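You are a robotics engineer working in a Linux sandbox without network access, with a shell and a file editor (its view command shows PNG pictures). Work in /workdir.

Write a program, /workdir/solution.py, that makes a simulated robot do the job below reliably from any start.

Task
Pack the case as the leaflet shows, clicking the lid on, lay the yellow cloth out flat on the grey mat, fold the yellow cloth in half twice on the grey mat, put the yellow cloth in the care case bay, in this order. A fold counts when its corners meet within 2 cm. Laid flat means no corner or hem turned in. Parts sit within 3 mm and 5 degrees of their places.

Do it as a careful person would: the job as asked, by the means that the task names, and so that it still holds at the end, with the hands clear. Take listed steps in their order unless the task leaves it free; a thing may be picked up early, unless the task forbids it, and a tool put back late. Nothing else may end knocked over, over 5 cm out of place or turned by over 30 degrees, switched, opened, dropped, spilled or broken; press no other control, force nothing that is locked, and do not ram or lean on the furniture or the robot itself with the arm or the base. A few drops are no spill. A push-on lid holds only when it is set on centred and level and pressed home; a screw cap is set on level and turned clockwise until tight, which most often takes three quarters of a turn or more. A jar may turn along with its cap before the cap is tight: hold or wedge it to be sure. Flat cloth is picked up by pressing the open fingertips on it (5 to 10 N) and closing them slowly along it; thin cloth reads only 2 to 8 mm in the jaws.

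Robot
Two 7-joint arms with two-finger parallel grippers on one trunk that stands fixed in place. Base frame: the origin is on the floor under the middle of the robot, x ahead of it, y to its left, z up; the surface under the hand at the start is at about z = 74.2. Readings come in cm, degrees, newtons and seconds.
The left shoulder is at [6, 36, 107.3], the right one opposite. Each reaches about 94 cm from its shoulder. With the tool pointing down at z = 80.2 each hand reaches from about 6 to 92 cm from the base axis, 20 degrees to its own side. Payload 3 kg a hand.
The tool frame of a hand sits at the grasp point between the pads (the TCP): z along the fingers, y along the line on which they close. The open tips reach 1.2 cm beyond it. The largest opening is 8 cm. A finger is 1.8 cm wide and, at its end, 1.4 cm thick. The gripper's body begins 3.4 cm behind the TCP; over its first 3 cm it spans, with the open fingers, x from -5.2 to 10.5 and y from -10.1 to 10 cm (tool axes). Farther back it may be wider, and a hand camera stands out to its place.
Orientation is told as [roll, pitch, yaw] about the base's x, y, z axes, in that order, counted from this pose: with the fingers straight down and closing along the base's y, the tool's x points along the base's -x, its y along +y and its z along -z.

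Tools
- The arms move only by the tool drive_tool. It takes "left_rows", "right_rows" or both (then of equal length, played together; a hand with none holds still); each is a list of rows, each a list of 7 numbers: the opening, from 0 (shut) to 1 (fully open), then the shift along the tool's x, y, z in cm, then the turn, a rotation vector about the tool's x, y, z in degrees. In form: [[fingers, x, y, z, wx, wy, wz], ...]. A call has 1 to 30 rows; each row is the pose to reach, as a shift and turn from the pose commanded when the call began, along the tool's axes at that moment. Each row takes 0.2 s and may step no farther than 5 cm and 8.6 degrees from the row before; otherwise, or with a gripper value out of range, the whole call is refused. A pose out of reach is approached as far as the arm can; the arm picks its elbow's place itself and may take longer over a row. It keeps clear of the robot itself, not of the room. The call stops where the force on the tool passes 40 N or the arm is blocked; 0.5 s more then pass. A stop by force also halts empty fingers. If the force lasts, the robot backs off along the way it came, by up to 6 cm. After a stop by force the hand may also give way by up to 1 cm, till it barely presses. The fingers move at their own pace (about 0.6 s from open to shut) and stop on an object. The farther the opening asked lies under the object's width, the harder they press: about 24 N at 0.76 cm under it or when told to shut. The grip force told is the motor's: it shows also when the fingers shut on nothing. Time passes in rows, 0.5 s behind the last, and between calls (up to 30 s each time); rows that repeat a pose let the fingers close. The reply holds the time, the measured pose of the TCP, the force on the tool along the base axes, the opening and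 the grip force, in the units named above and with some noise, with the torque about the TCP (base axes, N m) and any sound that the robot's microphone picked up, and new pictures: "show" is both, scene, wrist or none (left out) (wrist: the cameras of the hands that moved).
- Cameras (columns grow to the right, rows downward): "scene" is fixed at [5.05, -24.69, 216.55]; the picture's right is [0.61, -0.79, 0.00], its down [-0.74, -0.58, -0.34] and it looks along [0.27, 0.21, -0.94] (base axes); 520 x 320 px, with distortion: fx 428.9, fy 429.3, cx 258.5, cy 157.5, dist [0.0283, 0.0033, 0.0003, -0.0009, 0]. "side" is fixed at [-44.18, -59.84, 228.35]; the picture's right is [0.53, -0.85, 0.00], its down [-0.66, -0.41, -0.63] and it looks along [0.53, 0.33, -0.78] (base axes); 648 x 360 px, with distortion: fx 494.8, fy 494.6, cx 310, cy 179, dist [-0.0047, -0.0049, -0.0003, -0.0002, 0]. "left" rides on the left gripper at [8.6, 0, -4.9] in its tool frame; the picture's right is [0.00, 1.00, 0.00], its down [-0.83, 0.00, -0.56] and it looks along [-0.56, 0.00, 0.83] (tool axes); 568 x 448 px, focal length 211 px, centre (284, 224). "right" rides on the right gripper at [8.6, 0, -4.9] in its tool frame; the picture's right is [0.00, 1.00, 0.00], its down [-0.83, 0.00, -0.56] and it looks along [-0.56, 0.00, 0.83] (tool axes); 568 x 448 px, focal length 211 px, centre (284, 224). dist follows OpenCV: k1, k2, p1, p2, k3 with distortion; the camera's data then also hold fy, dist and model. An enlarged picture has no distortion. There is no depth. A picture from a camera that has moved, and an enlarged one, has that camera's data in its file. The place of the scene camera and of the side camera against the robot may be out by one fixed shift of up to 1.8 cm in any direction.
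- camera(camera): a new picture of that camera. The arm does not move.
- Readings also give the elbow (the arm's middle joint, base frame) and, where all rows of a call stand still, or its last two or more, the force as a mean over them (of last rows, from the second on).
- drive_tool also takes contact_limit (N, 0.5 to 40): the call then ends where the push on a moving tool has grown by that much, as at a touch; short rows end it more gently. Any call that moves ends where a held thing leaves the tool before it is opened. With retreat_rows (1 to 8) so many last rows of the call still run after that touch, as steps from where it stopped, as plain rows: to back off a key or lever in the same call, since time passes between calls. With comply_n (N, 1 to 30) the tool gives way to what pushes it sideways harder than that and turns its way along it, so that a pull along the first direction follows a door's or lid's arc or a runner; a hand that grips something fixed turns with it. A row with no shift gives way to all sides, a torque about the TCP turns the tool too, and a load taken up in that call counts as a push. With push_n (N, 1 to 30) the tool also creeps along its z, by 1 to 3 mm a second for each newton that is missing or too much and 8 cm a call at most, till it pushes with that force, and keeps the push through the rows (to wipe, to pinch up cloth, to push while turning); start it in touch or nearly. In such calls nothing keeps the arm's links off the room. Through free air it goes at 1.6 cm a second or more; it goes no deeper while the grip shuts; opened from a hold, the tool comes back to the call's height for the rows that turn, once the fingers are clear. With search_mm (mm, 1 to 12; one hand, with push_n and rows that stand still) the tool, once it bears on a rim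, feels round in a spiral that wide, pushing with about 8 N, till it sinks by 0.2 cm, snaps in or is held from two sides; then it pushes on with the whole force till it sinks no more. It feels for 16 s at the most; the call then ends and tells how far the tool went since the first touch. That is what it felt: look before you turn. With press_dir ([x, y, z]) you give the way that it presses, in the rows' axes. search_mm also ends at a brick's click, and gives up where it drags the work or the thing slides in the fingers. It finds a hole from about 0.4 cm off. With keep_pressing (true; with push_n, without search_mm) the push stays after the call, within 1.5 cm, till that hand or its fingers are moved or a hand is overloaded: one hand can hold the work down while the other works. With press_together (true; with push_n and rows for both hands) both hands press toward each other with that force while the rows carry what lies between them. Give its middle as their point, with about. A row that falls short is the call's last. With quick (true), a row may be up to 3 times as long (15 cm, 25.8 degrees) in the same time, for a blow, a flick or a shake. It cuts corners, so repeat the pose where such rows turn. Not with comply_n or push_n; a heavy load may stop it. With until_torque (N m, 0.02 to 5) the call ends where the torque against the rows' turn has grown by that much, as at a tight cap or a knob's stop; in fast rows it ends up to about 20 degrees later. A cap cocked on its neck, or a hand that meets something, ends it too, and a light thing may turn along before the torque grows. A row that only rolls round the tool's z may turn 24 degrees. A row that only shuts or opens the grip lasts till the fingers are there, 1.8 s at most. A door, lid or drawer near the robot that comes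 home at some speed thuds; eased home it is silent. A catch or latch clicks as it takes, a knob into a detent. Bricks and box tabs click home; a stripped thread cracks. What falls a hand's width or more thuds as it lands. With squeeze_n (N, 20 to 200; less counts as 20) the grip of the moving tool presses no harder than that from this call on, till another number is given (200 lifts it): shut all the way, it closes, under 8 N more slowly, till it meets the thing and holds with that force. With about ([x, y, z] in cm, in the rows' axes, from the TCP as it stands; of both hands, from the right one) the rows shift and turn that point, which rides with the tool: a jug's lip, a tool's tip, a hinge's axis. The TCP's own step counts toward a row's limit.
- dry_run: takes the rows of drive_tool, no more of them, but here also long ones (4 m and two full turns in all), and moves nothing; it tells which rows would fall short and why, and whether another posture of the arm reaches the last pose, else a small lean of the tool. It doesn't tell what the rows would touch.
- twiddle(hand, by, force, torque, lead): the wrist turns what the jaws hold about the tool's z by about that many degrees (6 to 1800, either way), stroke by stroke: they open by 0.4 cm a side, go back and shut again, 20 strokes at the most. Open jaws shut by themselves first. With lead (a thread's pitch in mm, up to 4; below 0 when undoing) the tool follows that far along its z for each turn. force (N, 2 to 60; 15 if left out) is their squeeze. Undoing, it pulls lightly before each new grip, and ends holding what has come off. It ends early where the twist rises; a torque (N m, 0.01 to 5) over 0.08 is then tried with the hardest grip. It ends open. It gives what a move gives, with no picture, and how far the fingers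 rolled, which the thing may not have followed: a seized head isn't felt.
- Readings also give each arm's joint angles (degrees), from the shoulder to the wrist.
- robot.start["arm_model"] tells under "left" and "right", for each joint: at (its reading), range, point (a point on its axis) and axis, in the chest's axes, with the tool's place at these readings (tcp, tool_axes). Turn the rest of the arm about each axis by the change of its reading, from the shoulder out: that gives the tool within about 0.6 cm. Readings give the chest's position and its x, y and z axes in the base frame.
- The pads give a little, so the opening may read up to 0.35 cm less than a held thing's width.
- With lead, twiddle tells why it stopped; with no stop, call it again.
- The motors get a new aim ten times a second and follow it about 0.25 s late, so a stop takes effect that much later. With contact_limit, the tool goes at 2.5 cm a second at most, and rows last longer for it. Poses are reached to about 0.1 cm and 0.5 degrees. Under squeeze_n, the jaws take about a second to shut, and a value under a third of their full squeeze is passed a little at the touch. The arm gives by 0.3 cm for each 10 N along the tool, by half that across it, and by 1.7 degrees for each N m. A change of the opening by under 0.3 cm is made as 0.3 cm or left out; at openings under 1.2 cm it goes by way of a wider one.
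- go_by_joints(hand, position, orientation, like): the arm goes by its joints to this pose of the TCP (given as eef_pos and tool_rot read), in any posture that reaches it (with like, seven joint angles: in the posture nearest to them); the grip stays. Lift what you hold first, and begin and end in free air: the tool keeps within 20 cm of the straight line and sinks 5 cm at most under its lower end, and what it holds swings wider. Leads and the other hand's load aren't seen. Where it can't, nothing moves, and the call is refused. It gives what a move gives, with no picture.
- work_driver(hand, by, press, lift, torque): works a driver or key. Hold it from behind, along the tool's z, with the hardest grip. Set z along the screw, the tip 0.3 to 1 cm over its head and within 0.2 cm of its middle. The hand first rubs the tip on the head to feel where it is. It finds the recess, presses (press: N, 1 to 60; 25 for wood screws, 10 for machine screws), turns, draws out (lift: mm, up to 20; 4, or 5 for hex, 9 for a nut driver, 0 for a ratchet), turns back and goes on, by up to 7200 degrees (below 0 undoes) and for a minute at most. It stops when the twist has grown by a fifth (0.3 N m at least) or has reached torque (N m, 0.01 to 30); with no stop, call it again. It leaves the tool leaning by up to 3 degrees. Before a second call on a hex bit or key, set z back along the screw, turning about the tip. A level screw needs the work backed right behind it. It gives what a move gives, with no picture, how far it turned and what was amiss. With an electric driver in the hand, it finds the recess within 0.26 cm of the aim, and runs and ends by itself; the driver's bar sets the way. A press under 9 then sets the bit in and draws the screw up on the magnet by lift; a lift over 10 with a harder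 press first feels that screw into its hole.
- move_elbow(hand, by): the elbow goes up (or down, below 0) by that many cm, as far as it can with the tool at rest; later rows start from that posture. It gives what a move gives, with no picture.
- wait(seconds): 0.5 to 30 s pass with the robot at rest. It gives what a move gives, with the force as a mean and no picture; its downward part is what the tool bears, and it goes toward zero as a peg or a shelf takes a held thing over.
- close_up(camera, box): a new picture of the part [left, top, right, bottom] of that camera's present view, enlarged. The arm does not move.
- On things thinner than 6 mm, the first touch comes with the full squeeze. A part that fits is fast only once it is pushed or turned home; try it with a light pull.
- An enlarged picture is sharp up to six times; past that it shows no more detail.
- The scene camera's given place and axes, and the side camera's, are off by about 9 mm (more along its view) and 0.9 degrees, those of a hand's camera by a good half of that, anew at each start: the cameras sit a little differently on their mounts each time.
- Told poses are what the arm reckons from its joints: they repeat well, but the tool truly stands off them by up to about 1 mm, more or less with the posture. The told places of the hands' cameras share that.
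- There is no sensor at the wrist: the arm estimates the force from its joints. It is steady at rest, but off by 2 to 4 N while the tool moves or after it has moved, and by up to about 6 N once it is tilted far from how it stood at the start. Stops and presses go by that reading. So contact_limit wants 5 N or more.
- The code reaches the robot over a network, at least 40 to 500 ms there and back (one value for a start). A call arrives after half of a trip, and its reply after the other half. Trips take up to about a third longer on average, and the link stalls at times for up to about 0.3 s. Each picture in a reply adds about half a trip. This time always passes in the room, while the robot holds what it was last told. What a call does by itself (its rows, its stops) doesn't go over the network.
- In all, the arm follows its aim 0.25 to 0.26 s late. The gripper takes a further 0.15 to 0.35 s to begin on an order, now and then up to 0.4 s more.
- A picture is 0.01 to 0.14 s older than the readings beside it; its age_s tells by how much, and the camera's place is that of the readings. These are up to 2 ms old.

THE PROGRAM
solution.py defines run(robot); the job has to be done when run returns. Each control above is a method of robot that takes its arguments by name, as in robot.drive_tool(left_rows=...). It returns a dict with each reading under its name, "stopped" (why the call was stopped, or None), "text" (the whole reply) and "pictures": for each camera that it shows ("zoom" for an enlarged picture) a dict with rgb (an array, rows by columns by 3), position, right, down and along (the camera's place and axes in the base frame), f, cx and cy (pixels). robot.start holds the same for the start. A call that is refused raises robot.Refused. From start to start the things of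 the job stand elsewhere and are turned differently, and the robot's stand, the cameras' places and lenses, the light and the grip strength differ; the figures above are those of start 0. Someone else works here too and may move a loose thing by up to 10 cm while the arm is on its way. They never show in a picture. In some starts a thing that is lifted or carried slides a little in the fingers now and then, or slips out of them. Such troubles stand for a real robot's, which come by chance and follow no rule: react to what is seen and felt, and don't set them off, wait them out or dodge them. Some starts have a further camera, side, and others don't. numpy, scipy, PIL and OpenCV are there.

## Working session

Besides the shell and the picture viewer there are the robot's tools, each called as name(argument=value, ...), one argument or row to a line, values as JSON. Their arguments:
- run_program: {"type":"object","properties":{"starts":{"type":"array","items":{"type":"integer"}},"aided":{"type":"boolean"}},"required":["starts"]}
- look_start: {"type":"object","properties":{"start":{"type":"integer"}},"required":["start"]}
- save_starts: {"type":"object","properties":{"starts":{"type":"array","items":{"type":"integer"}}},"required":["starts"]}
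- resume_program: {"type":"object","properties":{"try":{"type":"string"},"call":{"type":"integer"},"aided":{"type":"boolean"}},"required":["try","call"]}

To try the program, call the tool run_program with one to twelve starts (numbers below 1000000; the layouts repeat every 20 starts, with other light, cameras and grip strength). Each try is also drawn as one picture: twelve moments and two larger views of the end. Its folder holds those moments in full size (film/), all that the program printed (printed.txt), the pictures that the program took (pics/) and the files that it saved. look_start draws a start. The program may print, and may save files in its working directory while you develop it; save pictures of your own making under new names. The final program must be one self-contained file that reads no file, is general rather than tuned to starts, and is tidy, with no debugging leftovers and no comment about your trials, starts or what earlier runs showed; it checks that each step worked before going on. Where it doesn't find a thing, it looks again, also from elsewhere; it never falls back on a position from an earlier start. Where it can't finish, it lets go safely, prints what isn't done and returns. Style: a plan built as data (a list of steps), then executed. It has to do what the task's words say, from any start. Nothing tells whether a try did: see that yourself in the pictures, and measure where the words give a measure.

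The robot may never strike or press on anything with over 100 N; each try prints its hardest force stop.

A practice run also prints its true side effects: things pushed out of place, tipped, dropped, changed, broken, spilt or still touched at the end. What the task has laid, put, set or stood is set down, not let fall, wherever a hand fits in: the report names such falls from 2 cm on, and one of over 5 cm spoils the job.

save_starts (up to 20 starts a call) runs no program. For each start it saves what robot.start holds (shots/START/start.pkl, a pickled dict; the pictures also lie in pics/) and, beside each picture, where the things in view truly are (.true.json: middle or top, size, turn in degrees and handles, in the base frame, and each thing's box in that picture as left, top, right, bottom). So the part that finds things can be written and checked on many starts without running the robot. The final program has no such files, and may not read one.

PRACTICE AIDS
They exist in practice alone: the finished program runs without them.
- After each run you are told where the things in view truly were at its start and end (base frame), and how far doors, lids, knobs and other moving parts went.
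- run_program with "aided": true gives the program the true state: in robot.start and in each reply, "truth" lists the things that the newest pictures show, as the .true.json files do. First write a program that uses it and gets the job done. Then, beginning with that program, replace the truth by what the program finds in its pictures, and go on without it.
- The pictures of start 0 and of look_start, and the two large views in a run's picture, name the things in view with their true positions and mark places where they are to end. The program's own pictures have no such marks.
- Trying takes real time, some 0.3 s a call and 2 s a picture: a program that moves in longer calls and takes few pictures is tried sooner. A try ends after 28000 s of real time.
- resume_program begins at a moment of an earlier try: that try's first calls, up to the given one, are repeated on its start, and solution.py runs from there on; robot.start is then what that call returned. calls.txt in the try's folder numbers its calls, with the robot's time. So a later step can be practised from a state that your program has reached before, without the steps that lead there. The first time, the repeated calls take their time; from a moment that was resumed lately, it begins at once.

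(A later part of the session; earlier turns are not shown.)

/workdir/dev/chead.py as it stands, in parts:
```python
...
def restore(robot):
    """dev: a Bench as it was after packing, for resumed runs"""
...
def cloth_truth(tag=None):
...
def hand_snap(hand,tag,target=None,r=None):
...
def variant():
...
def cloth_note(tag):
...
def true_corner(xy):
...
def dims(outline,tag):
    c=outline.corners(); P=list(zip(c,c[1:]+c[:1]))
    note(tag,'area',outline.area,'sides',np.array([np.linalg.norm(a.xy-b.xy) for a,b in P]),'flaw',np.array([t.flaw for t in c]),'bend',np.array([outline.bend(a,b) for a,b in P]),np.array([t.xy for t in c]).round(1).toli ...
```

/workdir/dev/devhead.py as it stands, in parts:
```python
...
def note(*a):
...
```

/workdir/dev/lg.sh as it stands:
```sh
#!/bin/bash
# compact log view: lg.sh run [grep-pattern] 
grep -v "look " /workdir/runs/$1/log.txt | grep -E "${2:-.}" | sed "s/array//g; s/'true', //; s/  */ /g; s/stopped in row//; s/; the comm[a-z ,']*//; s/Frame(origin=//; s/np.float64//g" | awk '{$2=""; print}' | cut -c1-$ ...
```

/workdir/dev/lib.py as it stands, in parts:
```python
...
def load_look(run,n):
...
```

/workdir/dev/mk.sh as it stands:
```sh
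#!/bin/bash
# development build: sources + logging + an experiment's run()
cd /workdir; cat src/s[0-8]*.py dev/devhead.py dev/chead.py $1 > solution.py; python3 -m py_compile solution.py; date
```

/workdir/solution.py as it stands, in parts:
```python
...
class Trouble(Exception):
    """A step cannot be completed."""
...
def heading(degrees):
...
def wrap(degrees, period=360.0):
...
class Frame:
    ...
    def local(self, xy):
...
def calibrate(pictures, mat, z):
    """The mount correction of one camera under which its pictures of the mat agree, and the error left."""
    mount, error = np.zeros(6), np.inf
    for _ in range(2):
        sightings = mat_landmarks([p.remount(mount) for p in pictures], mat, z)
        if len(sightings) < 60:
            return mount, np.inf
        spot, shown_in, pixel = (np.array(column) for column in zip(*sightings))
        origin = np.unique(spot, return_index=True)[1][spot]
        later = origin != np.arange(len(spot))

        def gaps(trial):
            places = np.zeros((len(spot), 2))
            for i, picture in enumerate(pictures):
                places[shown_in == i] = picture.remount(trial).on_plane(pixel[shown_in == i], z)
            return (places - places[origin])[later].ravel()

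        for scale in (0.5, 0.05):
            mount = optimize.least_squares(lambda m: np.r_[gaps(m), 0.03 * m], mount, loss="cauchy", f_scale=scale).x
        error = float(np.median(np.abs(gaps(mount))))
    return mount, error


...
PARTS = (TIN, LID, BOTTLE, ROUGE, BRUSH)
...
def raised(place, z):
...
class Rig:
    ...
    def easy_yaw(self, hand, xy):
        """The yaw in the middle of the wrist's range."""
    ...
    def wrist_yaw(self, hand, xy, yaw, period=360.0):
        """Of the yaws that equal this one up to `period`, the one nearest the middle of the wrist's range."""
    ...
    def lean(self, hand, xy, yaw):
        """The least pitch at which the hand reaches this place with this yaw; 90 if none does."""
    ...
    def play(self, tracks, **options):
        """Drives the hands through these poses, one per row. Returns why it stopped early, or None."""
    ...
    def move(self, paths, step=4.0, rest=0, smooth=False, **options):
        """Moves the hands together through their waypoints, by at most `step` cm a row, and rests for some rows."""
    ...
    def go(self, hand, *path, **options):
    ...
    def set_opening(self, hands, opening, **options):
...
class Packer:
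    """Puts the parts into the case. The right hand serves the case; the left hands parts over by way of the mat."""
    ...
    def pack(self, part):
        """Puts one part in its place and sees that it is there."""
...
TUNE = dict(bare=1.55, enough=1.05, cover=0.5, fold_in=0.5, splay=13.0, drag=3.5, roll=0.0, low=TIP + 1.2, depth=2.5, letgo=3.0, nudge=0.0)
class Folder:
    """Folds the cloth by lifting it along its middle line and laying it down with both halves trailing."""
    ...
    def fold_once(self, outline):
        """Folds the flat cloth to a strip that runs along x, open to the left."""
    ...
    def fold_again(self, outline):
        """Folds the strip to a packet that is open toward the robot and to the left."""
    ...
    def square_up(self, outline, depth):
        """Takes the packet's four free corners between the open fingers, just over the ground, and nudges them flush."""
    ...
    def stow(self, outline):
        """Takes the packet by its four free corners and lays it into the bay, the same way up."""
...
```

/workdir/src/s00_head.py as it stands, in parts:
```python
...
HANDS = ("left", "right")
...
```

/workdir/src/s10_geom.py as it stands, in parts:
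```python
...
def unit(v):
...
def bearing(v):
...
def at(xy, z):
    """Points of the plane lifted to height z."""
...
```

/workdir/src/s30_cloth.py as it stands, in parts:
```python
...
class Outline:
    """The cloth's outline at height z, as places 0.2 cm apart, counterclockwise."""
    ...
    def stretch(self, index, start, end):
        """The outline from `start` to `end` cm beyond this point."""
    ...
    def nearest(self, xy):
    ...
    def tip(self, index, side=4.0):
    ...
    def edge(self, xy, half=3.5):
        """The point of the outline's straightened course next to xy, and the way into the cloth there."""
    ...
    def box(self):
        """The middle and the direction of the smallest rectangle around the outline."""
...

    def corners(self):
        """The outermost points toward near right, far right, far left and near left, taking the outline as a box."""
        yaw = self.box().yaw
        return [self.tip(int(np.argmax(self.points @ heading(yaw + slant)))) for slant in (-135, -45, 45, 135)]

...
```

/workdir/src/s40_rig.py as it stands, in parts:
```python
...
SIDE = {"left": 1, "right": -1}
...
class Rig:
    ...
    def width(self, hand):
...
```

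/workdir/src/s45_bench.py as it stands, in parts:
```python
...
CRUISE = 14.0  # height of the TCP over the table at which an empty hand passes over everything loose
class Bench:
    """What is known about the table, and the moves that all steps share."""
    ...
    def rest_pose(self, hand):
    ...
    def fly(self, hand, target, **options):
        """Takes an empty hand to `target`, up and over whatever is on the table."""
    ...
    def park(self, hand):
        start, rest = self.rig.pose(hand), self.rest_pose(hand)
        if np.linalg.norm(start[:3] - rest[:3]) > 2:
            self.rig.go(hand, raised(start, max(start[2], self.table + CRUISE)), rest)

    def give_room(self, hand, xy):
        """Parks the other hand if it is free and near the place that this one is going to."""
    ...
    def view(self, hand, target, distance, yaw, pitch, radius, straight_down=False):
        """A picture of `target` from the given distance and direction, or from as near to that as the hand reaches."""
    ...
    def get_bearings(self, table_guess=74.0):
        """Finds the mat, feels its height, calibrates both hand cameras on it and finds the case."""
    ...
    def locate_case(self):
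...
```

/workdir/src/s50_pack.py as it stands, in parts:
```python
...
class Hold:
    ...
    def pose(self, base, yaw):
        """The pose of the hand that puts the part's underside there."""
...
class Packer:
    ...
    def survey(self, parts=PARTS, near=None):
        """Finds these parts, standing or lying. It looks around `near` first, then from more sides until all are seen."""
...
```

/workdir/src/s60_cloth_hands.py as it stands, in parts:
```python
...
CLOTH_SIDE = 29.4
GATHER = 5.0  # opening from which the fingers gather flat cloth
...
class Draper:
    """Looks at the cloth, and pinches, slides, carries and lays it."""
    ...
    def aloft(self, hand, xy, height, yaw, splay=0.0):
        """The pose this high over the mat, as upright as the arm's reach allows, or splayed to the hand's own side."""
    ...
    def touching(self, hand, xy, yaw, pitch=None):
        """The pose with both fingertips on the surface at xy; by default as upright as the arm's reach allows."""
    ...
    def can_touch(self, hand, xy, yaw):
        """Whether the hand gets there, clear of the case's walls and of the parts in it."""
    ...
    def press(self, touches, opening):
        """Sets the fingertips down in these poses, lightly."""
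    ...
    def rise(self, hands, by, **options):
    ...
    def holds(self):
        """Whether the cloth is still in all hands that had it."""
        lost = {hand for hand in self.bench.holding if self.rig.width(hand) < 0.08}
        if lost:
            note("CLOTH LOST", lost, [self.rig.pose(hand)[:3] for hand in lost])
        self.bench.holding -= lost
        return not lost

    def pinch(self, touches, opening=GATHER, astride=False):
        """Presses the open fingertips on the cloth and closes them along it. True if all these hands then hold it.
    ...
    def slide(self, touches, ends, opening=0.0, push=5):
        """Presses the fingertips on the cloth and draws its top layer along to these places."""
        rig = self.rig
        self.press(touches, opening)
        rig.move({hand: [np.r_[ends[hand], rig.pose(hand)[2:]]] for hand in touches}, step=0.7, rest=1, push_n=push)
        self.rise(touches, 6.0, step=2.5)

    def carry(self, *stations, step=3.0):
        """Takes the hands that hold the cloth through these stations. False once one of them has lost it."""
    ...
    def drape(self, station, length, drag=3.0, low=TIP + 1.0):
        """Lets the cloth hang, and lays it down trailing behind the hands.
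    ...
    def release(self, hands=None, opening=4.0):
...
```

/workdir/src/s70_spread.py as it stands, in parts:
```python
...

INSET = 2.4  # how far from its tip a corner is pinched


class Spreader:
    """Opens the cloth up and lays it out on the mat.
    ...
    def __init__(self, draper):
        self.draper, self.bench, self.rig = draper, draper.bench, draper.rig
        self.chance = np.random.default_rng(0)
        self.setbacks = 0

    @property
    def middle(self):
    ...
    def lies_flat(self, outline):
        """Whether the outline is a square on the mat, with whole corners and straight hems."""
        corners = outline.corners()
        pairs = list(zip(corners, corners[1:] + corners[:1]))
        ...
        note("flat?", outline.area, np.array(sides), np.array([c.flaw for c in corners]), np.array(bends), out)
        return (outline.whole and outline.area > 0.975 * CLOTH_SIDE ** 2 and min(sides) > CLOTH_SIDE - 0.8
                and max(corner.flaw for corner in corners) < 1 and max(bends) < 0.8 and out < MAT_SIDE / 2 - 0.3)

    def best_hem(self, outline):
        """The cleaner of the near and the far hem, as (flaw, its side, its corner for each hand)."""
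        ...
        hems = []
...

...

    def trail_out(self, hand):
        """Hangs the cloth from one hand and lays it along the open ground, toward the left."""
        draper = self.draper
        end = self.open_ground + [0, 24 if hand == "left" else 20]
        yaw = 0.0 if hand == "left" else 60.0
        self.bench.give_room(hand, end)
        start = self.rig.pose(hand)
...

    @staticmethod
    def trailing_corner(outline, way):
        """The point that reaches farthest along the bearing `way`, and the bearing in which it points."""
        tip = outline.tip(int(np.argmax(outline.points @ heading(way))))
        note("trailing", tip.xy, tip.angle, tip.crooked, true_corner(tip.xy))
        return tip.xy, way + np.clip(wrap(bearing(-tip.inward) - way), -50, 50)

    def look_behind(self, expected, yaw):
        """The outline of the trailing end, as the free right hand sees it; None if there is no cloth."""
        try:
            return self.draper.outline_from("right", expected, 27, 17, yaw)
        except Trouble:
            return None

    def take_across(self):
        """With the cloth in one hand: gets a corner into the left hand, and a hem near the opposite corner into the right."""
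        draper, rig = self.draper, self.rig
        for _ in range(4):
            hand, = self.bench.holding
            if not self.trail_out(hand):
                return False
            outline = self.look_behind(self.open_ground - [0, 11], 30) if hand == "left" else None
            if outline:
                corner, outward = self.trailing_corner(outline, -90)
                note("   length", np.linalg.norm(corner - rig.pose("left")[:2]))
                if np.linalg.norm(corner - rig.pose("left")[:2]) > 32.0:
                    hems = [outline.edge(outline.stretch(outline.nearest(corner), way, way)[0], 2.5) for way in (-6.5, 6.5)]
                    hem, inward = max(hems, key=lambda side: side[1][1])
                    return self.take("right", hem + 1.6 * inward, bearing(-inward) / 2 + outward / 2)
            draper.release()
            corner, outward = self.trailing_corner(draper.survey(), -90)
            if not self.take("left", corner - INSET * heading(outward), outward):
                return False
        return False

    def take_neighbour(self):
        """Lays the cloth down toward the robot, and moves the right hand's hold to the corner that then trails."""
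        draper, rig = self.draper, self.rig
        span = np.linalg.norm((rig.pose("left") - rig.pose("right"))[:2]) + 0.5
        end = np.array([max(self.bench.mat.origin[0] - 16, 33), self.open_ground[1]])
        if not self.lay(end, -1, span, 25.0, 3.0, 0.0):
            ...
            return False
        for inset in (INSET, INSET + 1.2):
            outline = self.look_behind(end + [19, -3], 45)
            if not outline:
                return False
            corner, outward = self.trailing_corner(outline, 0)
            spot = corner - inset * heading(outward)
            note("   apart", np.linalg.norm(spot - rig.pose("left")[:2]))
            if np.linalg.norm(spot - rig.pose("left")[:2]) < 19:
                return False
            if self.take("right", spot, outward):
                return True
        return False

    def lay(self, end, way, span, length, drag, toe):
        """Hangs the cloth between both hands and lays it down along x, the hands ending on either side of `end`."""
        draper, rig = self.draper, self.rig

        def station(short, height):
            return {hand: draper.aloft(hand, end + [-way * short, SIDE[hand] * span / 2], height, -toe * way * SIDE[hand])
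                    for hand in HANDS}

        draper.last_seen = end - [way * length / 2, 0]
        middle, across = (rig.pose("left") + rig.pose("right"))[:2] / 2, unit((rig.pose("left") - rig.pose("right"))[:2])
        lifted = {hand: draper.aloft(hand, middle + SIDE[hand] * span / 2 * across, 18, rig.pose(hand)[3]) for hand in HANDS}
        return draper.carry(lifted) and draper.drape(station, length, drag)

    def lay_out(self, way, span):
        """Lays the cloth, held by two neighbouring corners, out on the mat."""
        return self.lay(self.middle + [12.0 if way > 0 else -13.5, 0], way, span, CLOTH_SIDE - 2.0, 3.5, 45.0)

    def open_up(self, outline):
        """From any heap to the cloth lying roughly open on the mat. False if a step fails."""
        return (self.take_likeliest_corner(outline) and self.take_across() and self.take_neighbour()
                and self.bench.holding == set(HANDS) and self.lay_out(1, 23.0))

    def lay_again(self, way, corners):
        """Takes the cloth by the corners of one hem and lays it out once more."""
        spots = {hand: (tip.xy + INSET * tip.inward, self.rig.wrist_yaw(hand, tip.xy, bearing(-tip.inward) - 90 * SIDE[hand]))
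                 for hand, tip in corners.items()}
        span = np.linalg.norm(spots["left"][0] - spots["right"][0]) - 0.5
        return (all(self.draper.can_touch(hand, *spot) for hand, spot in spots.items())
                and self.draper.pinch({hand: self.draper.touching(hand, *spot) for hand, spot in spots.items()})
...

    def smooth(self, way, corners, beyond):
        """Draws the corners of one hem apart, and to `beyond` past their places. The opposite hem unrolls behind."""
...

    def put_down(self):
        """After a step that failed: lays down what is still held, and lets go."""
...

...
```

```bash
cd /workdir && cat > dev/c4.py <<'E'
TRY='066_start9'
def run(robot):
    bench=restore(robot); dr=Draper(bench); sp=Spreader(dr); rig=bench.rig; dr.last_seen=sp.middle
    k=variant()
    def corners():
        C=cloth_truth(); m=C[:,:2].mean(0); out={}
        for i,c in enumerate(C): out[(int(np.sign(c[0]-m[0])),'left' if c[1]>m[1] else 'right')]=(i,c[:2])
        return out
    o=dr.survey(); dims(o,'start')
    if k==0:
        i,c=corners()[(-1,'left')]
        bench.view('left',at(c,74.5),10,-45,25,4); hand_snap('left','standing',at(c,74.8),4)
        dr.press({'left':dr.touching('left',c+[0.2,-0.2],45)},0.); cloth_note('patting'); dr.rise(['left'],6.,step=2.,rest=2); cloth_note('patted')
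    for g in (('hem','across'),('along3','along'))[k]:
        for way in (1,-1):
            C=corners(); T={}
            for h in HANDS:
                i,c=C[(way,h)]; out=unit([way,SIDE[h]]); b=bearing(out)
                if g=='hem': xy,yaw,op=c-[2.45*way,1.6*SIDE[h]],-90*SIDE[h],3.8
                if g=='across': xy,yaw,op=c-3.6*out,b-180*SIDE[h],4.6
                if g=='along3': xy,yaw,op=c-3.2*out,b-90*SIDE[h],4.2
                if g=='along': xy,yaw,op=c-2.4*out,b-90*SIDE[h],5.
                T[h]=dr.touching(h,xy,yaw)
            note('GEOM',g,[C[(way,h)][0] for h in HANDS])
            dr.pinch(T,op)
            for h in HANDS: hand_snap(h,'%s %d'%(g,C[(way,h)][0]),rig.pose(h)[:3]-[0,0,1],4.5)
            dr.rise(HANDS,4.,step=2.,rest=2); note('   lifted',[rig.width(h) for h in HANDS]); dr.rise(HANDS,-3.8,step=2.,rest=1)
            dr.release(HANDS); cloth_note('   released')
        o=dr.survey()
E
dev/mk.sh dev/c4.py; rm -f dev/variant
```

```text
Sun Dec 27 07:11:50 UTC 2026
```

resume_program(
  try="066_start9",
  call=367,
  aided=true,
)

```text
start 9: the program ran to its end; ended at 920 s after 81 calls; force stops 4, the hardest at 40 N; side effects: none; picture: runs/067_start9/film.png
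truly, at the start (base frame, cm): polish bottle middle [40.4, 23.8, 78.4], turned 100.0 degrees; wax tin middle [47.0, 28.5, 75.8], turned -73.0 degrees; rouge stick middle [34.4, 29.4, 77.0], turned -168.0 degrees; wax brush middle [43.3, 14.0, 77.8], turned 32.0 degrees; red lid middle [34.7, 15.5, 74.6], turned -28.0 degrees; yellow cloth middle [60.4, 25.2, 75.9], its own corners [[56.3, 37.2, 74.6], [55.5, 27.4, 74.9], [69.6, 20.4, 74.1], [68.9, 21.9, 74.1]], 23% lying open; grey mat top [51.0, -8.5, 74.2], turned -90.0 degrees; care case bay top [44.1, -41.0, 74.6], turned -90.0 degrees; leaflet middle [79.9, -34.2, 87.3], turned -104.0 degrees; pine care case middle [48.0, -41.0, 75.7], turned -90.0 degrees
truly, at the end (base frame, cm): polish bottle middle [58.0, -32.4, 78.9], turned 100.0 degrees; wax tin middle [58.1, -38.9, 76.4], turned 67.0 degrees; rouge stick middle [58.0, -45.0, 77.6], turned -169.0 degrees; wax brush middle [58.0, -49.9, 78.4], turned 31.0 degrees; red lid middle [58.1, -38.9, 77.9], turned -48.0 degrees; yellow cloth middle [53.7, -6.5, 74.5], its own corners [[39.7, -21.6, 74.7], [40.7, 6.0, 75.4], [66.6, 9.0, 75.0], [68.1, -19.7, 74.5]], 90% lying open; grey mat top [51.0, -8.5, 74.2], turned -90.0 degrees; care case bay top [44.1, -41.0, 74.6], turned -90.0 degrees; leaflet middle [79.9, -34.2, 87.3], turned -104.0 degrees
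```

resume_program(
  try="066_start9",
  call=367,
  aided=true,
)

```text
start 9: the program ran to its end; ended at 908 s after 69 calls; force stops 1, the hardest at 40 N; side effects: none; picture: runs/068_start9/film.png
truly, at the start (base frame, cm): polish bottle middle [40.4, 23.8, 78.4], turned 100.0 degrees; wax tin middle [47.0, 28.5, 75.8], turned -73.0 degrees; rouge stick middle [34.4, 29.4, 77.0], turned -168.0 degrees; wax brush middle [43.3, 14.0, 77.8], turned 32.0 degrees; red lid middle [34.7, 15.5, 74.6], turned -28.0 degrees; yellow cloth middle [60.4, 25.2, 75.9], its own corners [[56.3, 37.2, 74.6], [55.5, 27.4, 74.9], [69.6, 20.4, 74.1], [68.9, 21.9, 74.1]], 23% lying open; grey mat top [51.0, -8.5, 74.2], turned -90.0 degrees; care case bay top [44.1, -41.0, 74.6], turned -90.0 degrees; leaflet middle [79.9, -34.2, 87.3], turned -104.0 degrees; pine care case middle [48.0, -41.0, 75.7], turned -90.0 degrees
truly, at the end (base frame, cm): polish bottle middle [58.0, -32.4, 78.9], turned 100.0 degrees; wax tin middle [58.1, -38.9, 76.4], turned 67.0 degrees; rouge stick middle [58.0, -45.0, 77.6], turned -169.0 degrees; wax brush middle [58.0, -49.9, 78.4], turned 31.0 degrees; red lid middle [58.1, -38.9, 77.9], turned -48.0 degrees; yellow cloth middle [51.6, -7.0, 74.4], its own corners [[38.1, -20.8, 74.3], [40.2, 6.2, 75.2], [66.0, 6.3, 74.3], [63.7, -21.4, 74.3]], 92% lying open; grey mat top [51.0, -8.5, 74.2], turned -90.0 degrees; care case bay top [44.1, -41.0, 74.6], turned -90.0 degrees; leaflet middle [79.9, -34.2, 87.3], turned -104.0 degrees
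```

```bash
cd /workdir; for r in 067 068; do dev/lg.sh ${r}_start9 'GEOM|pinch |lifted|released|patt|start|STOP' 150; done; python3 dev/sheet.py 6 260 067 068
```

```text
782.2  restored 066_start9 ([51.12, -8.55]), yaw=0.0)
783.4  start area 866.91 sides [28.82 29.02 28.53 28.48] flaw [0.29 0.83 0.45 0.69] bend [0.23 0.49 0.64 0.58] [[37.5, -21.3], [66.3, -21.7], [66.8, 7
783.4  start [[37.2,-21.6,0.1],[38.3,6.8,1.4],[66.9,7.7,0.1],[66.6,-21.8,0.3]] 1.0 1.4 {}
800.8  patting [[37.2,-21.6,0.1],[38.8,6.4,0.1],[66.9,7.7,0.1],[66.6,-21.8,0.3]] 1.0 0.7 {}
802.4  patted [[37.2,-21.6,0.1],[38.5,6.8,1.0],[66.9,7.7,0.1],[66.6,-21.8,0.3]] 1.0 1.0 {}
802.4  GEOM hem [2, 3]
823.6  pinch [('left', 0.77), ('right', 0.8)]
825.4  lifted [0.77, 0.8]
829.3  released [[39.1,-21.8,0.1],[40.2,6.8,1.0],[66.2,8.0,0.1],[66.3,-20.0,0.3]] 0.93 1.9 {}
829.3  GEOM hem [1, 0]
840.7  STOP close 3 (right hand): the force on the tool passed its limit at 40 N (the readings are from after the
844.9  pinch [('left', 0.0), ('right', 0.0)]
846.7  lifted [0.0, 0.0]
850.9  released [[38.9,-21.7,0.2],[39.9,6.6,1.0],[66.2,8.0,0.1],[66.3,-20.0,0.3]] 0.94 1.9 {}
858.5  GEOM across [2, 3]
882.2  pinch [('left', 0.22), ('right', 0.0)]
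884.0  lifted [0.22, 0.0]
888.3  released [[39.9,-22.1,0.2],[40.8,6.5,1.0],[66.6,8.7,1.6],[68.1,-19.7,0.4]] 0.91 2.6 {}
888.3  GEOM across [1, 0]
901.0  STOP 5 (right hand): the force on the tool passed its limit at 40 N (the readings are from after the None
903.5  STOP close 5 (right hand): the force on the tool passed its limit at 40 N (the readings are from after the
907.3  pinch [('left', 0.0), ('right', 0.0)]
909.1  lifted [0.0, 0.0]
913.2  released [[39.7,-21.6,0.5],[40.7,6.0,1.2],[66.6,9.0,0.8],[68.1,-19.7,0.3]] 0.9 2.1 {}
782.2  restored 066_start9 ([51.12, -8.55]), yaw=0.0)
783.4  start area 867.37 sides [28.82 29. 28.51 28.46] flaw [0.27 0.85 0.45 0.66] bend [0.23 0.5 0.66 0.56] [[37.5, -21.3], [66.3, -21.7], [66.8, 7.3]
783.4  start [[37.2,-21.6,0.1],[38.3,6.8,1.4],[66.9,7.7,0.1],[66.6,-21.8,0.3]] 1.0 1.4 {}
783.4  GEOM along3 [2, 3]
802.2  pinch [('left', 0.0), ('right', 0.18)]
803.8  lifted [0.0, 0.18]
807.9  released [[38.2,-22.5,0.1],[39.2,6.2,1.4],[67.1,6.2,0.1],[66.5,-21.5,0.1]] 1.0 1.4 {}
807.9  GEOM along3 [1, 0]
824.2  STOP close 5 (right hand): the force on the tool passed its limit at 40 N (the readings are from after the
829.0  pinch [('left', 0.2), ('right', 0.0)]
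830.7  lifted [0.2, 0.0]
835.3  released [[37.6,-20.8,0.2],[40.3,5.3,0.1],[66.2,7.1,0.1],[65.8,-21.2,0.1]] 0.99 2.2 {}
841.8  GEOM along [2, 3]
867.0  pinch [('left', 0.18), ('right', 0.24)]
868.8  lifted [0.18, 0.24]
873.7  released [[39.4,-20.5,0.2],[40.7,6.0,0.7],[66.7,7.6,0.1],[65.4,-20.0,0.1]] 0.93 1.9 {}
873.7  GEOM along [1, 0]
894.7  pinch [('left', 0.38), ('right', 0.18)]
896.5  lifted [0.37, 0.18]
900.8  released [[38.1,-20.8,0.1],[40.2,6.2,1.0],[66.0,6.3,0.1],[63.7,-21.4,0.1]] 0.92 1.7 {}
```

View /workdir/v/s.png

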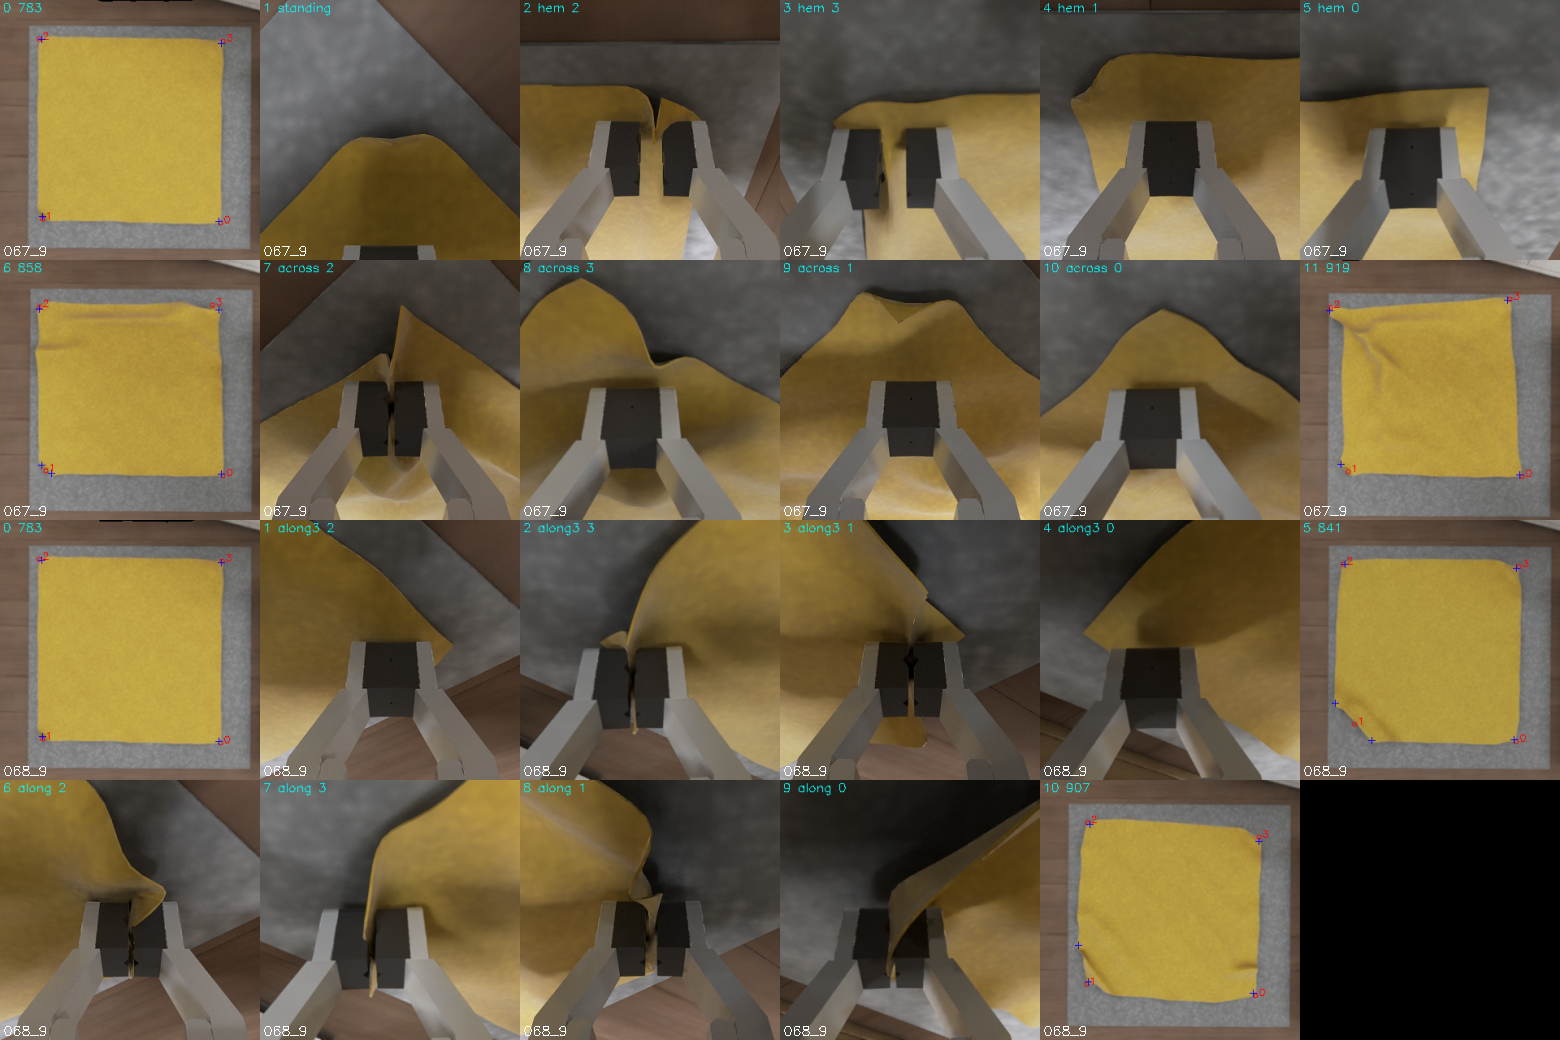

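```bash
cd /workdir; dev/lg.sh 066_start1 '^ *(68[0-9]|69[0-9])\.' 200; grep -h -E "STOP|untwist" runs/066_start*/log.txt | cut -c1-170
```

```text
680.8  press ('l', ([ 42.23, -17.52, -225.69, -0. ]), ([-0.02, -0.03, 0.24]), (3.8))
689.5  pinch [('left', 0.07)]
689.5  pinched [[69.1,6.2,1.7],[67.3,-20.0,2.3],[40.2,-19.6,0.1],[44.8,6.2,0.1]] 0.89 2.3 {}
689.5  CLOTH LOST {'left'} [([ 42.22, -17.62, 76.08])]
689.5  step failed
690.5  STOP 2 (left hand): the held thing left the toolNone
694.9  spread [[69.1,6.2,1.7],[67.3,-20.0,2.3],[40.1,-19.7,0.2],[44.8,6.2,0.1]] 0.89 2.3 {}
694.9  flat? 710.34 [24.79 26.63 25.04 28.23] [2.96 0.81 4.01 2.35] [0.51 0.62 1.33 5.09] 16.25
694.9  hem 2.96 -1 0.82 0 0
 390.1  463 untwist None [133.5, -56.9, -113.3, 107.9, -61.3, 61.0, -41.0]
 228.1  314     STOP stopped in row 5 (right hand): the held thing left the tool; the commanded pose is now the measured one None
 690.5 1479     STOP stopped in row 2 (left hand): the held thing left the tool; the commanded pose is now the measured one None
  97.0  135     STOP stopped in row 6 (right hand): the held thing left the tool; the commanded pose is now the measured one None
 792.6 1723     STOP close stopped in row 8 (left hand): the held thing left the tool; the commanded pose is now the measured one
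 186.6  251     STOP stopped in row 21 (right hand): the held thing left the tool; the commanded pose is now the measured one None
 292.5  370     STOP right hand out of reach, approached as far as the arm can row 15 (row 15: joint 2, 7 at its end (1 is at the shoulder); short by 0.2 cm and 4.0 degre
 299.6  377     STOP right hand out of reach, approached as far as the arm can row 5 (row 5: the arm would meet the robot's body; short by 1.0 cm and 0.0 degrees)
 306.6  382 untwist None [-76.1, -75.0, 94.1, 134.7, 81.8, 76.6, -29.1]
 276.2  399 untwist None [-70.7, -56.7, 110.0, 121.9, 68.1, 57.9, 0.1]
  82.4  132     STOP stopped in row 9 (right hand): the held thing left the tool; the commanded pose is now the measured one None
 299.8  449 untwist None [-37.3, -71.3, 95.7, 140.6, 82.0, 72.0, 4.3]
 752.9 1722     STOP stopped in row 1 (left hand): the force on the tool passed its limit at 40 N (the readings are from after the  None
```

```bash
cd /workdir && python3 - <<'E'
p='src/s45_bench.py'; s=open(p).read()
s=s.replace('''        start, rest = self.rig.pose(hand), self.rest_pose(hand)
        if np.linalg.norm(start[:3] - rest[:3]) > 2:
            self.rig.go(hand, raised(start, max(start[2], self.table + CRUISE)), rest)
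''','''        rest = self.rest_pose(hand)
        for _ in range(3):
            start = self.rig.pose(hand)
            if np.linalg.norm(start[:3] - rest[:3]) > 2:
                self.rig.go(hand, raised(start, max(start[2], self.table + CRUISE)), rest)
''')
open(p,'w').write(s)

p='src/s30_cloth.py'; s=open(p).read()
s=s.replace('''    def corners(self):
        """The outermost''','''    def size(self):
        """The sides of that rectangle, along x and along y."""
        return np.ptp(self.box().local(self.points), axis=0)

    def apex(self, corner):
        """Where the two hems that run toward this corner would meet."""
        index = self.nearest(corner.xy)
        lines = [self.edge(self.stretch(index, way, way)[0], 2.0) for way in (-5.5, 5.5)]
        return np.linalg.lstsq([inward for _, inward in lines], [point @ inward for point, inward in lines], rcond=0.1)[0]

    def corners(self):
        """The outermost''')
open(p,'w').write(s)

p='src/s70_spread.py'; s=open(p).read()
s=s.replace('''INSET = 2.4  # how far from its tip a corner is pinched
''','''INSET = 2.4  # how far from its tip a corner is pinched
# Ways to pinch a corner: (inset, opening, turn of the jaws from closing along the diagonal).
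PINCHES = ((INSET, GATHER, 0.0), (3.4, 4.6, -90.0), (3.0, 4.4, -45.0))
''')
s=s.replace('''        self.setbacks = 0
''','''        self.setbacks = 0
        self.twist = {}  # hand -> its yaw less the bearing in which the held corner points
''')
s=s.replace("min(sides) > CLOTH_SIDE - 0.8","min(sides) > CLOTH_SIDE - 1.2").replace("max(bends) < 0.8 and","max(bends) < 0.9 and")
a=s.index('    def best_hem('); b=s.index('    def trail_out(')
s=s[:a]+'''    @staticmethod
    def hems(outline):
        """For the near hem (-1) and the far one (1): its flaw, and its corner for each hand."""
        near_right, far_right, far_left, near_left = outline.corners()
        flaws, corners = {}, {}
        for way, right, left in ((-1, near_right, near_left), (1, far_right, far_left)):
            across = left.xy - right.xy
            flaws[way] = max(right.flaw, left.flaw, (CLOTH_SIDE - np.linalg.norm(across)) / 2.5, abs(bearing(across) - 90) / 30)
            corners[way] = {"left": left, "right": right}
        return flaws, corners

    # steps

    def pinches(self, hand, tip, outward):
        """The ways in which the hand can pinch a tip that points along the bearing `outward`: (pose, opening)."""
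        ways = []
        for inset, opening, swing in PINCHES:
            xy = tip - inset * heading(outward)
            yaws = self.rig.wrist_yaw(hand, xy, outward + SIDE[hand] * (swing + np.array([-90, 90])))
            ways += [(self.draper.touching(hand, xy, yaw), opening) for yaw in yaws if self.draper.can_touch(hand, xy, yaw)][:1]
        return ways

    def take(self, hand, tip, outward):
        """Pinches the cloth by a tip. Flat cloth may slide under a finger, so the jaws are turned for another go."""
        for touch, opening in self.pinches(hand, tip, outward):
            self.twist[hand] = touch[3] - outward
            note("   take", hand, wrap(self.twist[hand]), true_corner(tip))
            if self.draper.pinch({hand: touch}, opening):
                return True
        return False

    def take_likeliest_corner(self, outline):
        """Pinches the tip of the heap that looks most like a corner, with the left hand if that reaches it."""
        tips = [(min(tip.flaw, 3.0), tip.xy, bearing(-tip.inward)) for tip in outline.tips()] + [(4.0, outline.centre, 0.0)]
        choices = [(flaw + self.chance.uniform(0, self.setbacks) + 10 * (hand == "right"), hand, xy, outward)
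                   for flaw, xy, outward in tips for hand in HANDS if self.pinches(hand, xy, outward)]
        if not choices:
            raise Trouble("the cloth lies out of reach")
        return self.take(*min(choices, key=lambda choice: choice[0])[1:])

    def yaw_for(self, hand, xy, outward):
        """The yaw at which the held corner points along the bearing `outward`, or else against it."""
        yaw = self.rig.wrist_yaw(hand, xy, outward + self.twist[hand])
        return yaw if abs(yaw - self.rig.easy_yaw(hand, xy)) < 130 else self.rig.wrist_yaw(hand, xy, yaw, 180)

'''+s[b:]
s=s.replace('''        yaw = 0.0 if hand == "left" else 60.0
''','''        yaw = self.yaw_for(hand, end, 90.0) if hand == "left" else 60.0
''')
s=s.replace('''[:2]) > 32.0:''','''[:2]) > 28.7:''')
s=s.replace('''                    return self.take("right", hem + 1.6 * inward, bearing(-inward) / 2 + outward / 2)''',
'''                    outward += wrap(bearing(-inward) - outward) / 2
                    return self.take("right", hem + 1.6 * inward + INSET * heading(outward), outward)''')
s=s.replace('''            corner, outward = self.trailing_corner(draper.survey(), -90)
            if not self.take("left", corner - INSET * heading(outward), outward):''','''            if not self.take("left", *self.trailing_corner(draper.survey(), -90)):''')
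a=s.index('        for inset in (INSET, INSET + 1.2):'); b=s.index('    def smooth(')
s=s[:a]+'''        outline = self.look_behind(end + [19, -3], 45)
        if not outline:
            return False
        corner, outward = self.trailing_corner(outline, 0)
        note("   apart", np.linalg.norm(corner - rig.pose("left")[:2]))
        return np.linalg.norm(corner - rig.pose("left")[:2]) > 21 and self.take("right", corner, outward)

    def lay(self, end, way, span, length, drag, toe):
        """Hangs the cloth between both hands and lays it down along x, the hands ending on either side of `end`.

        `toe` is how far the held corners point ahead rather than sideways.
        """
        draper, rig = self.draper, self.rig
        ends = {hand: end + [0, SIDE[hand] * span / 2] for hand in HANDS}
        yaws = {hand: self.yaw_for(hand, ends[hand], SIDE[hand] * (90 - toe * way)) for hand in HANDS}

        def station(short, height):
            return {hand: draper.aloft(hand, ends[hand] - [way * short, 0], height, yaws[hand]) for hand in HANDS}

        draper.last_seen = end - [way * length / 2, 0]
        middle, across = (rig.pose("left") + rig.pose("right"))[:2] / 2, unit((rig.pose("left") - rig.pose("right"))[:2])
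        lifted = {hand: draper.aloft(hand, middle + SIDE[hand] * span / 2 * across, 18, rig.pose(hand)[3]) for hand in HANDS}
        return draper.carry(lifted) and draper.drape(station, length, drag)

    def lay_out(self, way, span):
        """Lays the cloth, held by two neighbouring corners, out on the mat."""
        return self.lay(self.middle + [13.0 if way > 0 else -13.5, 0], way, span, CLOTH_SIDE - 2.0, 4.5, 45.0)

    def open_up(self, outline):
        """From any heap to the cloth lying roughly open on the mat. False if a step fails."""
        return (self.take_likeliest_corner(outline) and self.take_across() and self.take_neighbour()
                and self.bench.holding == set(HANDS) and self.lay_out(1, 23.0))

    def lay_again(self, way, corners):
        """Takes the cloth by the corners of one hem and lays it out once more."""
        across = bearing(corners["left"].xy - corners["right"].xy) - 90
        if not all(self.take(hand, tip.xy, across + bearing([way, SIDE[hand]])) for hand, tip in corners.items()):
            return False
        return self.lay_out(way, max(np.linalg.norm((self.rig.pose("left") - self.rig.pose("right"))[:2]) - 0.5, 22.0))

'''+s[b:]
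a=s.index('    def put_down(')
s=s[:a]+'''    def iron(self, outline):
        """Sweeps corners that curl up outward, and presses them down. False if there is none."""
        draper, rig = self.draper, self.rig
        curled = [corner for corner in outline.corners() if np.linalg.norm(outline.apex(corner) - corner.xy) > 0.8]
        note("curl", np.array([np.linalg.norm(outline.apex(c) - c.xy) for c in outline.corners()]))
        for corner in curled:
            apex, outward = outline.apex(corner), unit(corner.xy - outline.centre)
            hand = "left" if outward[1] > 0 else "right"
            pitch = np.clip(rig.lean(hand, apex, 0.0), -30, 35)
            start, end = (draper.touching(hand, apex - inset * outward, 0.0, pitch) for inset in (5.0, 1.2))
            rig.opening[hand] = 0.0
            self.bench.give_room(hand, start)
            self.bench.fly(hand, raised(start, self.bench.table + 5))
            rig.go(hand, raised(start, start[2] + 0.5), raised(end, end[2] + 0.5), step=0.8)
            rig.play({hand: [rig.pose(hand)] * 12}, push_n=5)
            draper.rise([hand], 6.0, step=2.5)
            cloth_note("   ironed")
        return bool(curled)

    def put_down(self):
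        """After a step that failed: lays down what is still held, and lets go."""
        self.setbacks += 1
        if len(self.bench.holding) == 1 and self.rig.pose(*self.bench.holding)[2] > self.bench.table + 6:
            self.trail_out(*self.bench.holding)
        self.draper.release()

    def spread(self):
        """Lays the cloth out flat on the mat, and gives its outline."""
        draper = self.draper
        way, smoothed, ironed, laid_again = 1, 0, False, 0
        for _ in range(40):
            outline = draper.survey()
            cloth_note("spread")
            if self.lies_flat(outline) and smoothed > 1:
                if ironed or not self.iron(outline):
                    return outline
                ironed = True
                continue
            flaws, corners = self.hems(outline)
            best = min(flaws, key=flaws.get)
            share = outline.area / CLOTH_SIDE ** 2
            placed = np.abs(outline.centre - self.middle).max() < 8 and abs(outline.box().yaw) < 20
            note("   hem", flaws[-1], flaws[1], share, smoothed, laid_again)
            if placed and share > 0.82 + 0.03 * smoothed and smoothed < 5:
                way = -way if smoothed else best if flaws[best] < 1.5 else way
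                self.smooth(way, corners[way], 3.0 if flaws[-way] > 1 or not smoothed else 0.0)
                smoothed += 1
                continue
            smoothed, ironed = 0, False
            if flaws[best] < (3.0 if share > 0.8 else 1.2) and share > 0.6 and laid_again < 2:
                way, laid_again = best, laid_again + 1
                done = self.lay_again(way, corners[way])
            else:
                way, laid_again = 1, 0
                done = self.open_up(outline)
            if not done:
                note("step failed")
                self.put_down()
            draper.release()
        raise Trouble("the cloth could not be laid out flat")
'''
open(p,'w').write(s)

p='src/s60_cloth_hands.py'; s=open(p).read()
s=s.replace('''        self.bench.holding -= lost
        return not lost''','''            self.rig.set_opening(lost, 2.0)
        self.bench.holding -= lost
        return not lost''')
s=s.replace('''        rig.move({hand: [np.r_[ends[hand], rig.pose(hand)[2:]]] for hand in touches}, step=0.7, rest=1, push_n=push)
''','''        for _ in range(2):
            if not rig.move({hand: [np.r_[ends[hand], rig.pose(hand)[2:]]] for hand in touches}, step=0.7, rest=1, push_n=push):
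                break
''')
open(p,'w').write(s)
E
cat > dev/full.py <<'E'
def run(robot):
    bench=Bench(robot); pk=Packer(bench); dr=Draper(bench); sp=Spreader(dr); f=Folder(dr); rig=bench.rig
    k=int(abs(robot.start['left_eef_pos'][0])*100)%2; TUNE['nudge']=(0.,1.2)[k]; note('variant',k)
    survey=dr.survey
    def capped(*a):
        if rig.state['clock']>T0+CAP: raise Trouble('time cap')
        return survey(*a)
    dr.survey=capped; CAP=520
    try:
        bench.get_bearings(); bench.locate_case(); pk.survey()
        for part in PARTS: pk.pack(part)
        pickle.dump({'table':bench.table,'mat':bench.mat.__dict__,'case':bench.case.__dict__,'mount':bench.rig.mount,'grey':bench.rig.grey},open('bench.pkl','wb'))
        T0=rig.state['clock']; note('PACKED')
        o=sp.spread(); dims(o,'FLAT'); CAP=900
        if not f.fold_once(o): raise Trouble('fold 1')
        o=dr.survey(20); dims(o,'STRIP')
        if not f.fold_again(o): raise Trouble('fold 2')
        o=dr.survey(14); dims(o,'PACKET')
        f.square_up(o,2.8); o=dr.survey(14); dims(o,'SQUARED')
        if not f.stow(o): raise Trouble('stow')
        o=dr.survey(14); dims(o,'STOWED')
    except Trouble as e:
        note('TROUBLE',e); print('TROUBLE',e)
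E
sed -i "s/note(tag,'area',outline.area,'sides'/note(tag,'size',outline.size(),'area',outline.area,'sides'/" dev/chead.py
dev/mk.sh dev/full.py; python3 - <<'E'
exec(open('/workdir/dev/lib.py').read())
import glob
for r in ('066_start9','066_start1','066_start8'):
    f=sorted(glob.glob('/workdir/runs/%s/look*.pkl'%r)); p=load_look(r,len(f)-(r!='066_start9')*0)
    t=[t for t in p.truth if t['name']=='yellow cloth'][0]; o=Outline(p,t['centre'][:2],74.4)
    print(o.size(),[np.linalg.norm(o.apex(c)-c.xy).round(2) for c in o.corners()],t['own_corners'],Spreader.hems(o)[0])
E
python3 -m pyflakes solution.py 2>/dev/null | head; sed -n 100,135p src/s70_spread.py
```

```text
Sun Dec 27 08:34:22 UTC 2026
[29.73 29.7 ] [np.float64(0.31), np.float64(0.61), np.float64(0.52), np.float64(0.61)] [[37.2, -21.6, 74.3], [38.3, 6.8, 75.6], [66.9, 7.7, 74.3], [66.6, -21.8, 74.5]] {-1: np.float64(0.6566995353765748), 1: 0.7262535397453838}
[29.52 29.7 ] [np.float64(0.28), np.float64(0.4), np.float64(0.79), np.float64(0.45)] [[67.5, -21.0, 74.5], [67.7, 7.2, 74.9], [38.7, 7.7, 74.3], [38.7, -21.8, 75.1]] {-1: 0.408362941760524, 1: np.float64(0.906268507200186)}
[29.68 29.65] [np.float64(0.23), np.float64(1.06), np.float64(1.75), np.float64(0.58)] [[28.7, 2.9, 74.3], [56.8, 1.5, 74.3], [58.5, -24.8, 74.3], [30.5, -26.5, 74.3]] {-1: np.float64(0.4159780805097787), 1: 2.500949920180784}
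        draper.last_seen = self.open_ground + [0, 10]
        return (draper.drape(lambda short, height: {hand: draper.aloft(hand, end - [0, short], height, yaw)}, 40, 5, 4.0)
                and draper.carry({hand: draper.aloft(hand, end - [0, 2.5], 3.0, yaw)}))

    @staticmethod
    def trailing_corner(outline, way):
        """The point that reaches farthest along the bearing `way`, and the bearing in which it points."""
        tip = outline.tip(int(np.argmax(outline.points @ heading(way))))
        note("trailing", tip.xy, tip.angle, tip.crooked, true_corner(tip.xy))
        return tip.xy, way + np.clip(wrap(bearing(-tip.inward) - way), -50, 50)

    def look_behind(self, expected, yaw):
        """The outline of the trailing end, as the free right hand sees it; None if there is no cloth."""
        try:
            return self.draper.outline_from("right", expected, 27, 17, yaw)
        except Trouble:
            return None

    def take_across(self):
        """With the cloth in one hand: gets a corner into the left hand, and a hem near the opposite corner into the right."""
        draper, rig = self.draper, self.rig
        for _ in range(4):
            hand, = self.bench.holding
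            if not self.trail_out(hand):
                return False
            outline = self.look_behind(self.open_ground - [0, 11], 30) if hand == "left" else None
            if outline:
                corner, outward = self.trailing_corner(outline, -90)
                note("   length", np.linalg.norm(corner - rig.pose("left")[:2]))
                if np.linalg.norm(corner - rig.pose("left")[:2]) > 28.7:
                    hems = [outline.edge(outline.stretch(outline.nearest(corner), way, way)[0], 2.5) for way in (-6.5, 6.5)]
                    hem, inward = max(hems, key=lambda side: side[1][1])
                    outward += wrap(bearing(-inward) - outward) / 2
                    return self.take("right", hem + 1.6 * inward + INSET * heading(outward), outward)
            draper.release()
            if not self.take("left", *self.trailing_corner(draper.survey(), -90)):
```

```bash
cd /workdir && sed -i 's/corner.xy) > 0.8\]/corner.xy) > 0.55]/' src/s70_spread.py && dev/mk.sh dev/full.py
```

```text
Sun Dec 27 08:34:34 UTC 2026
```

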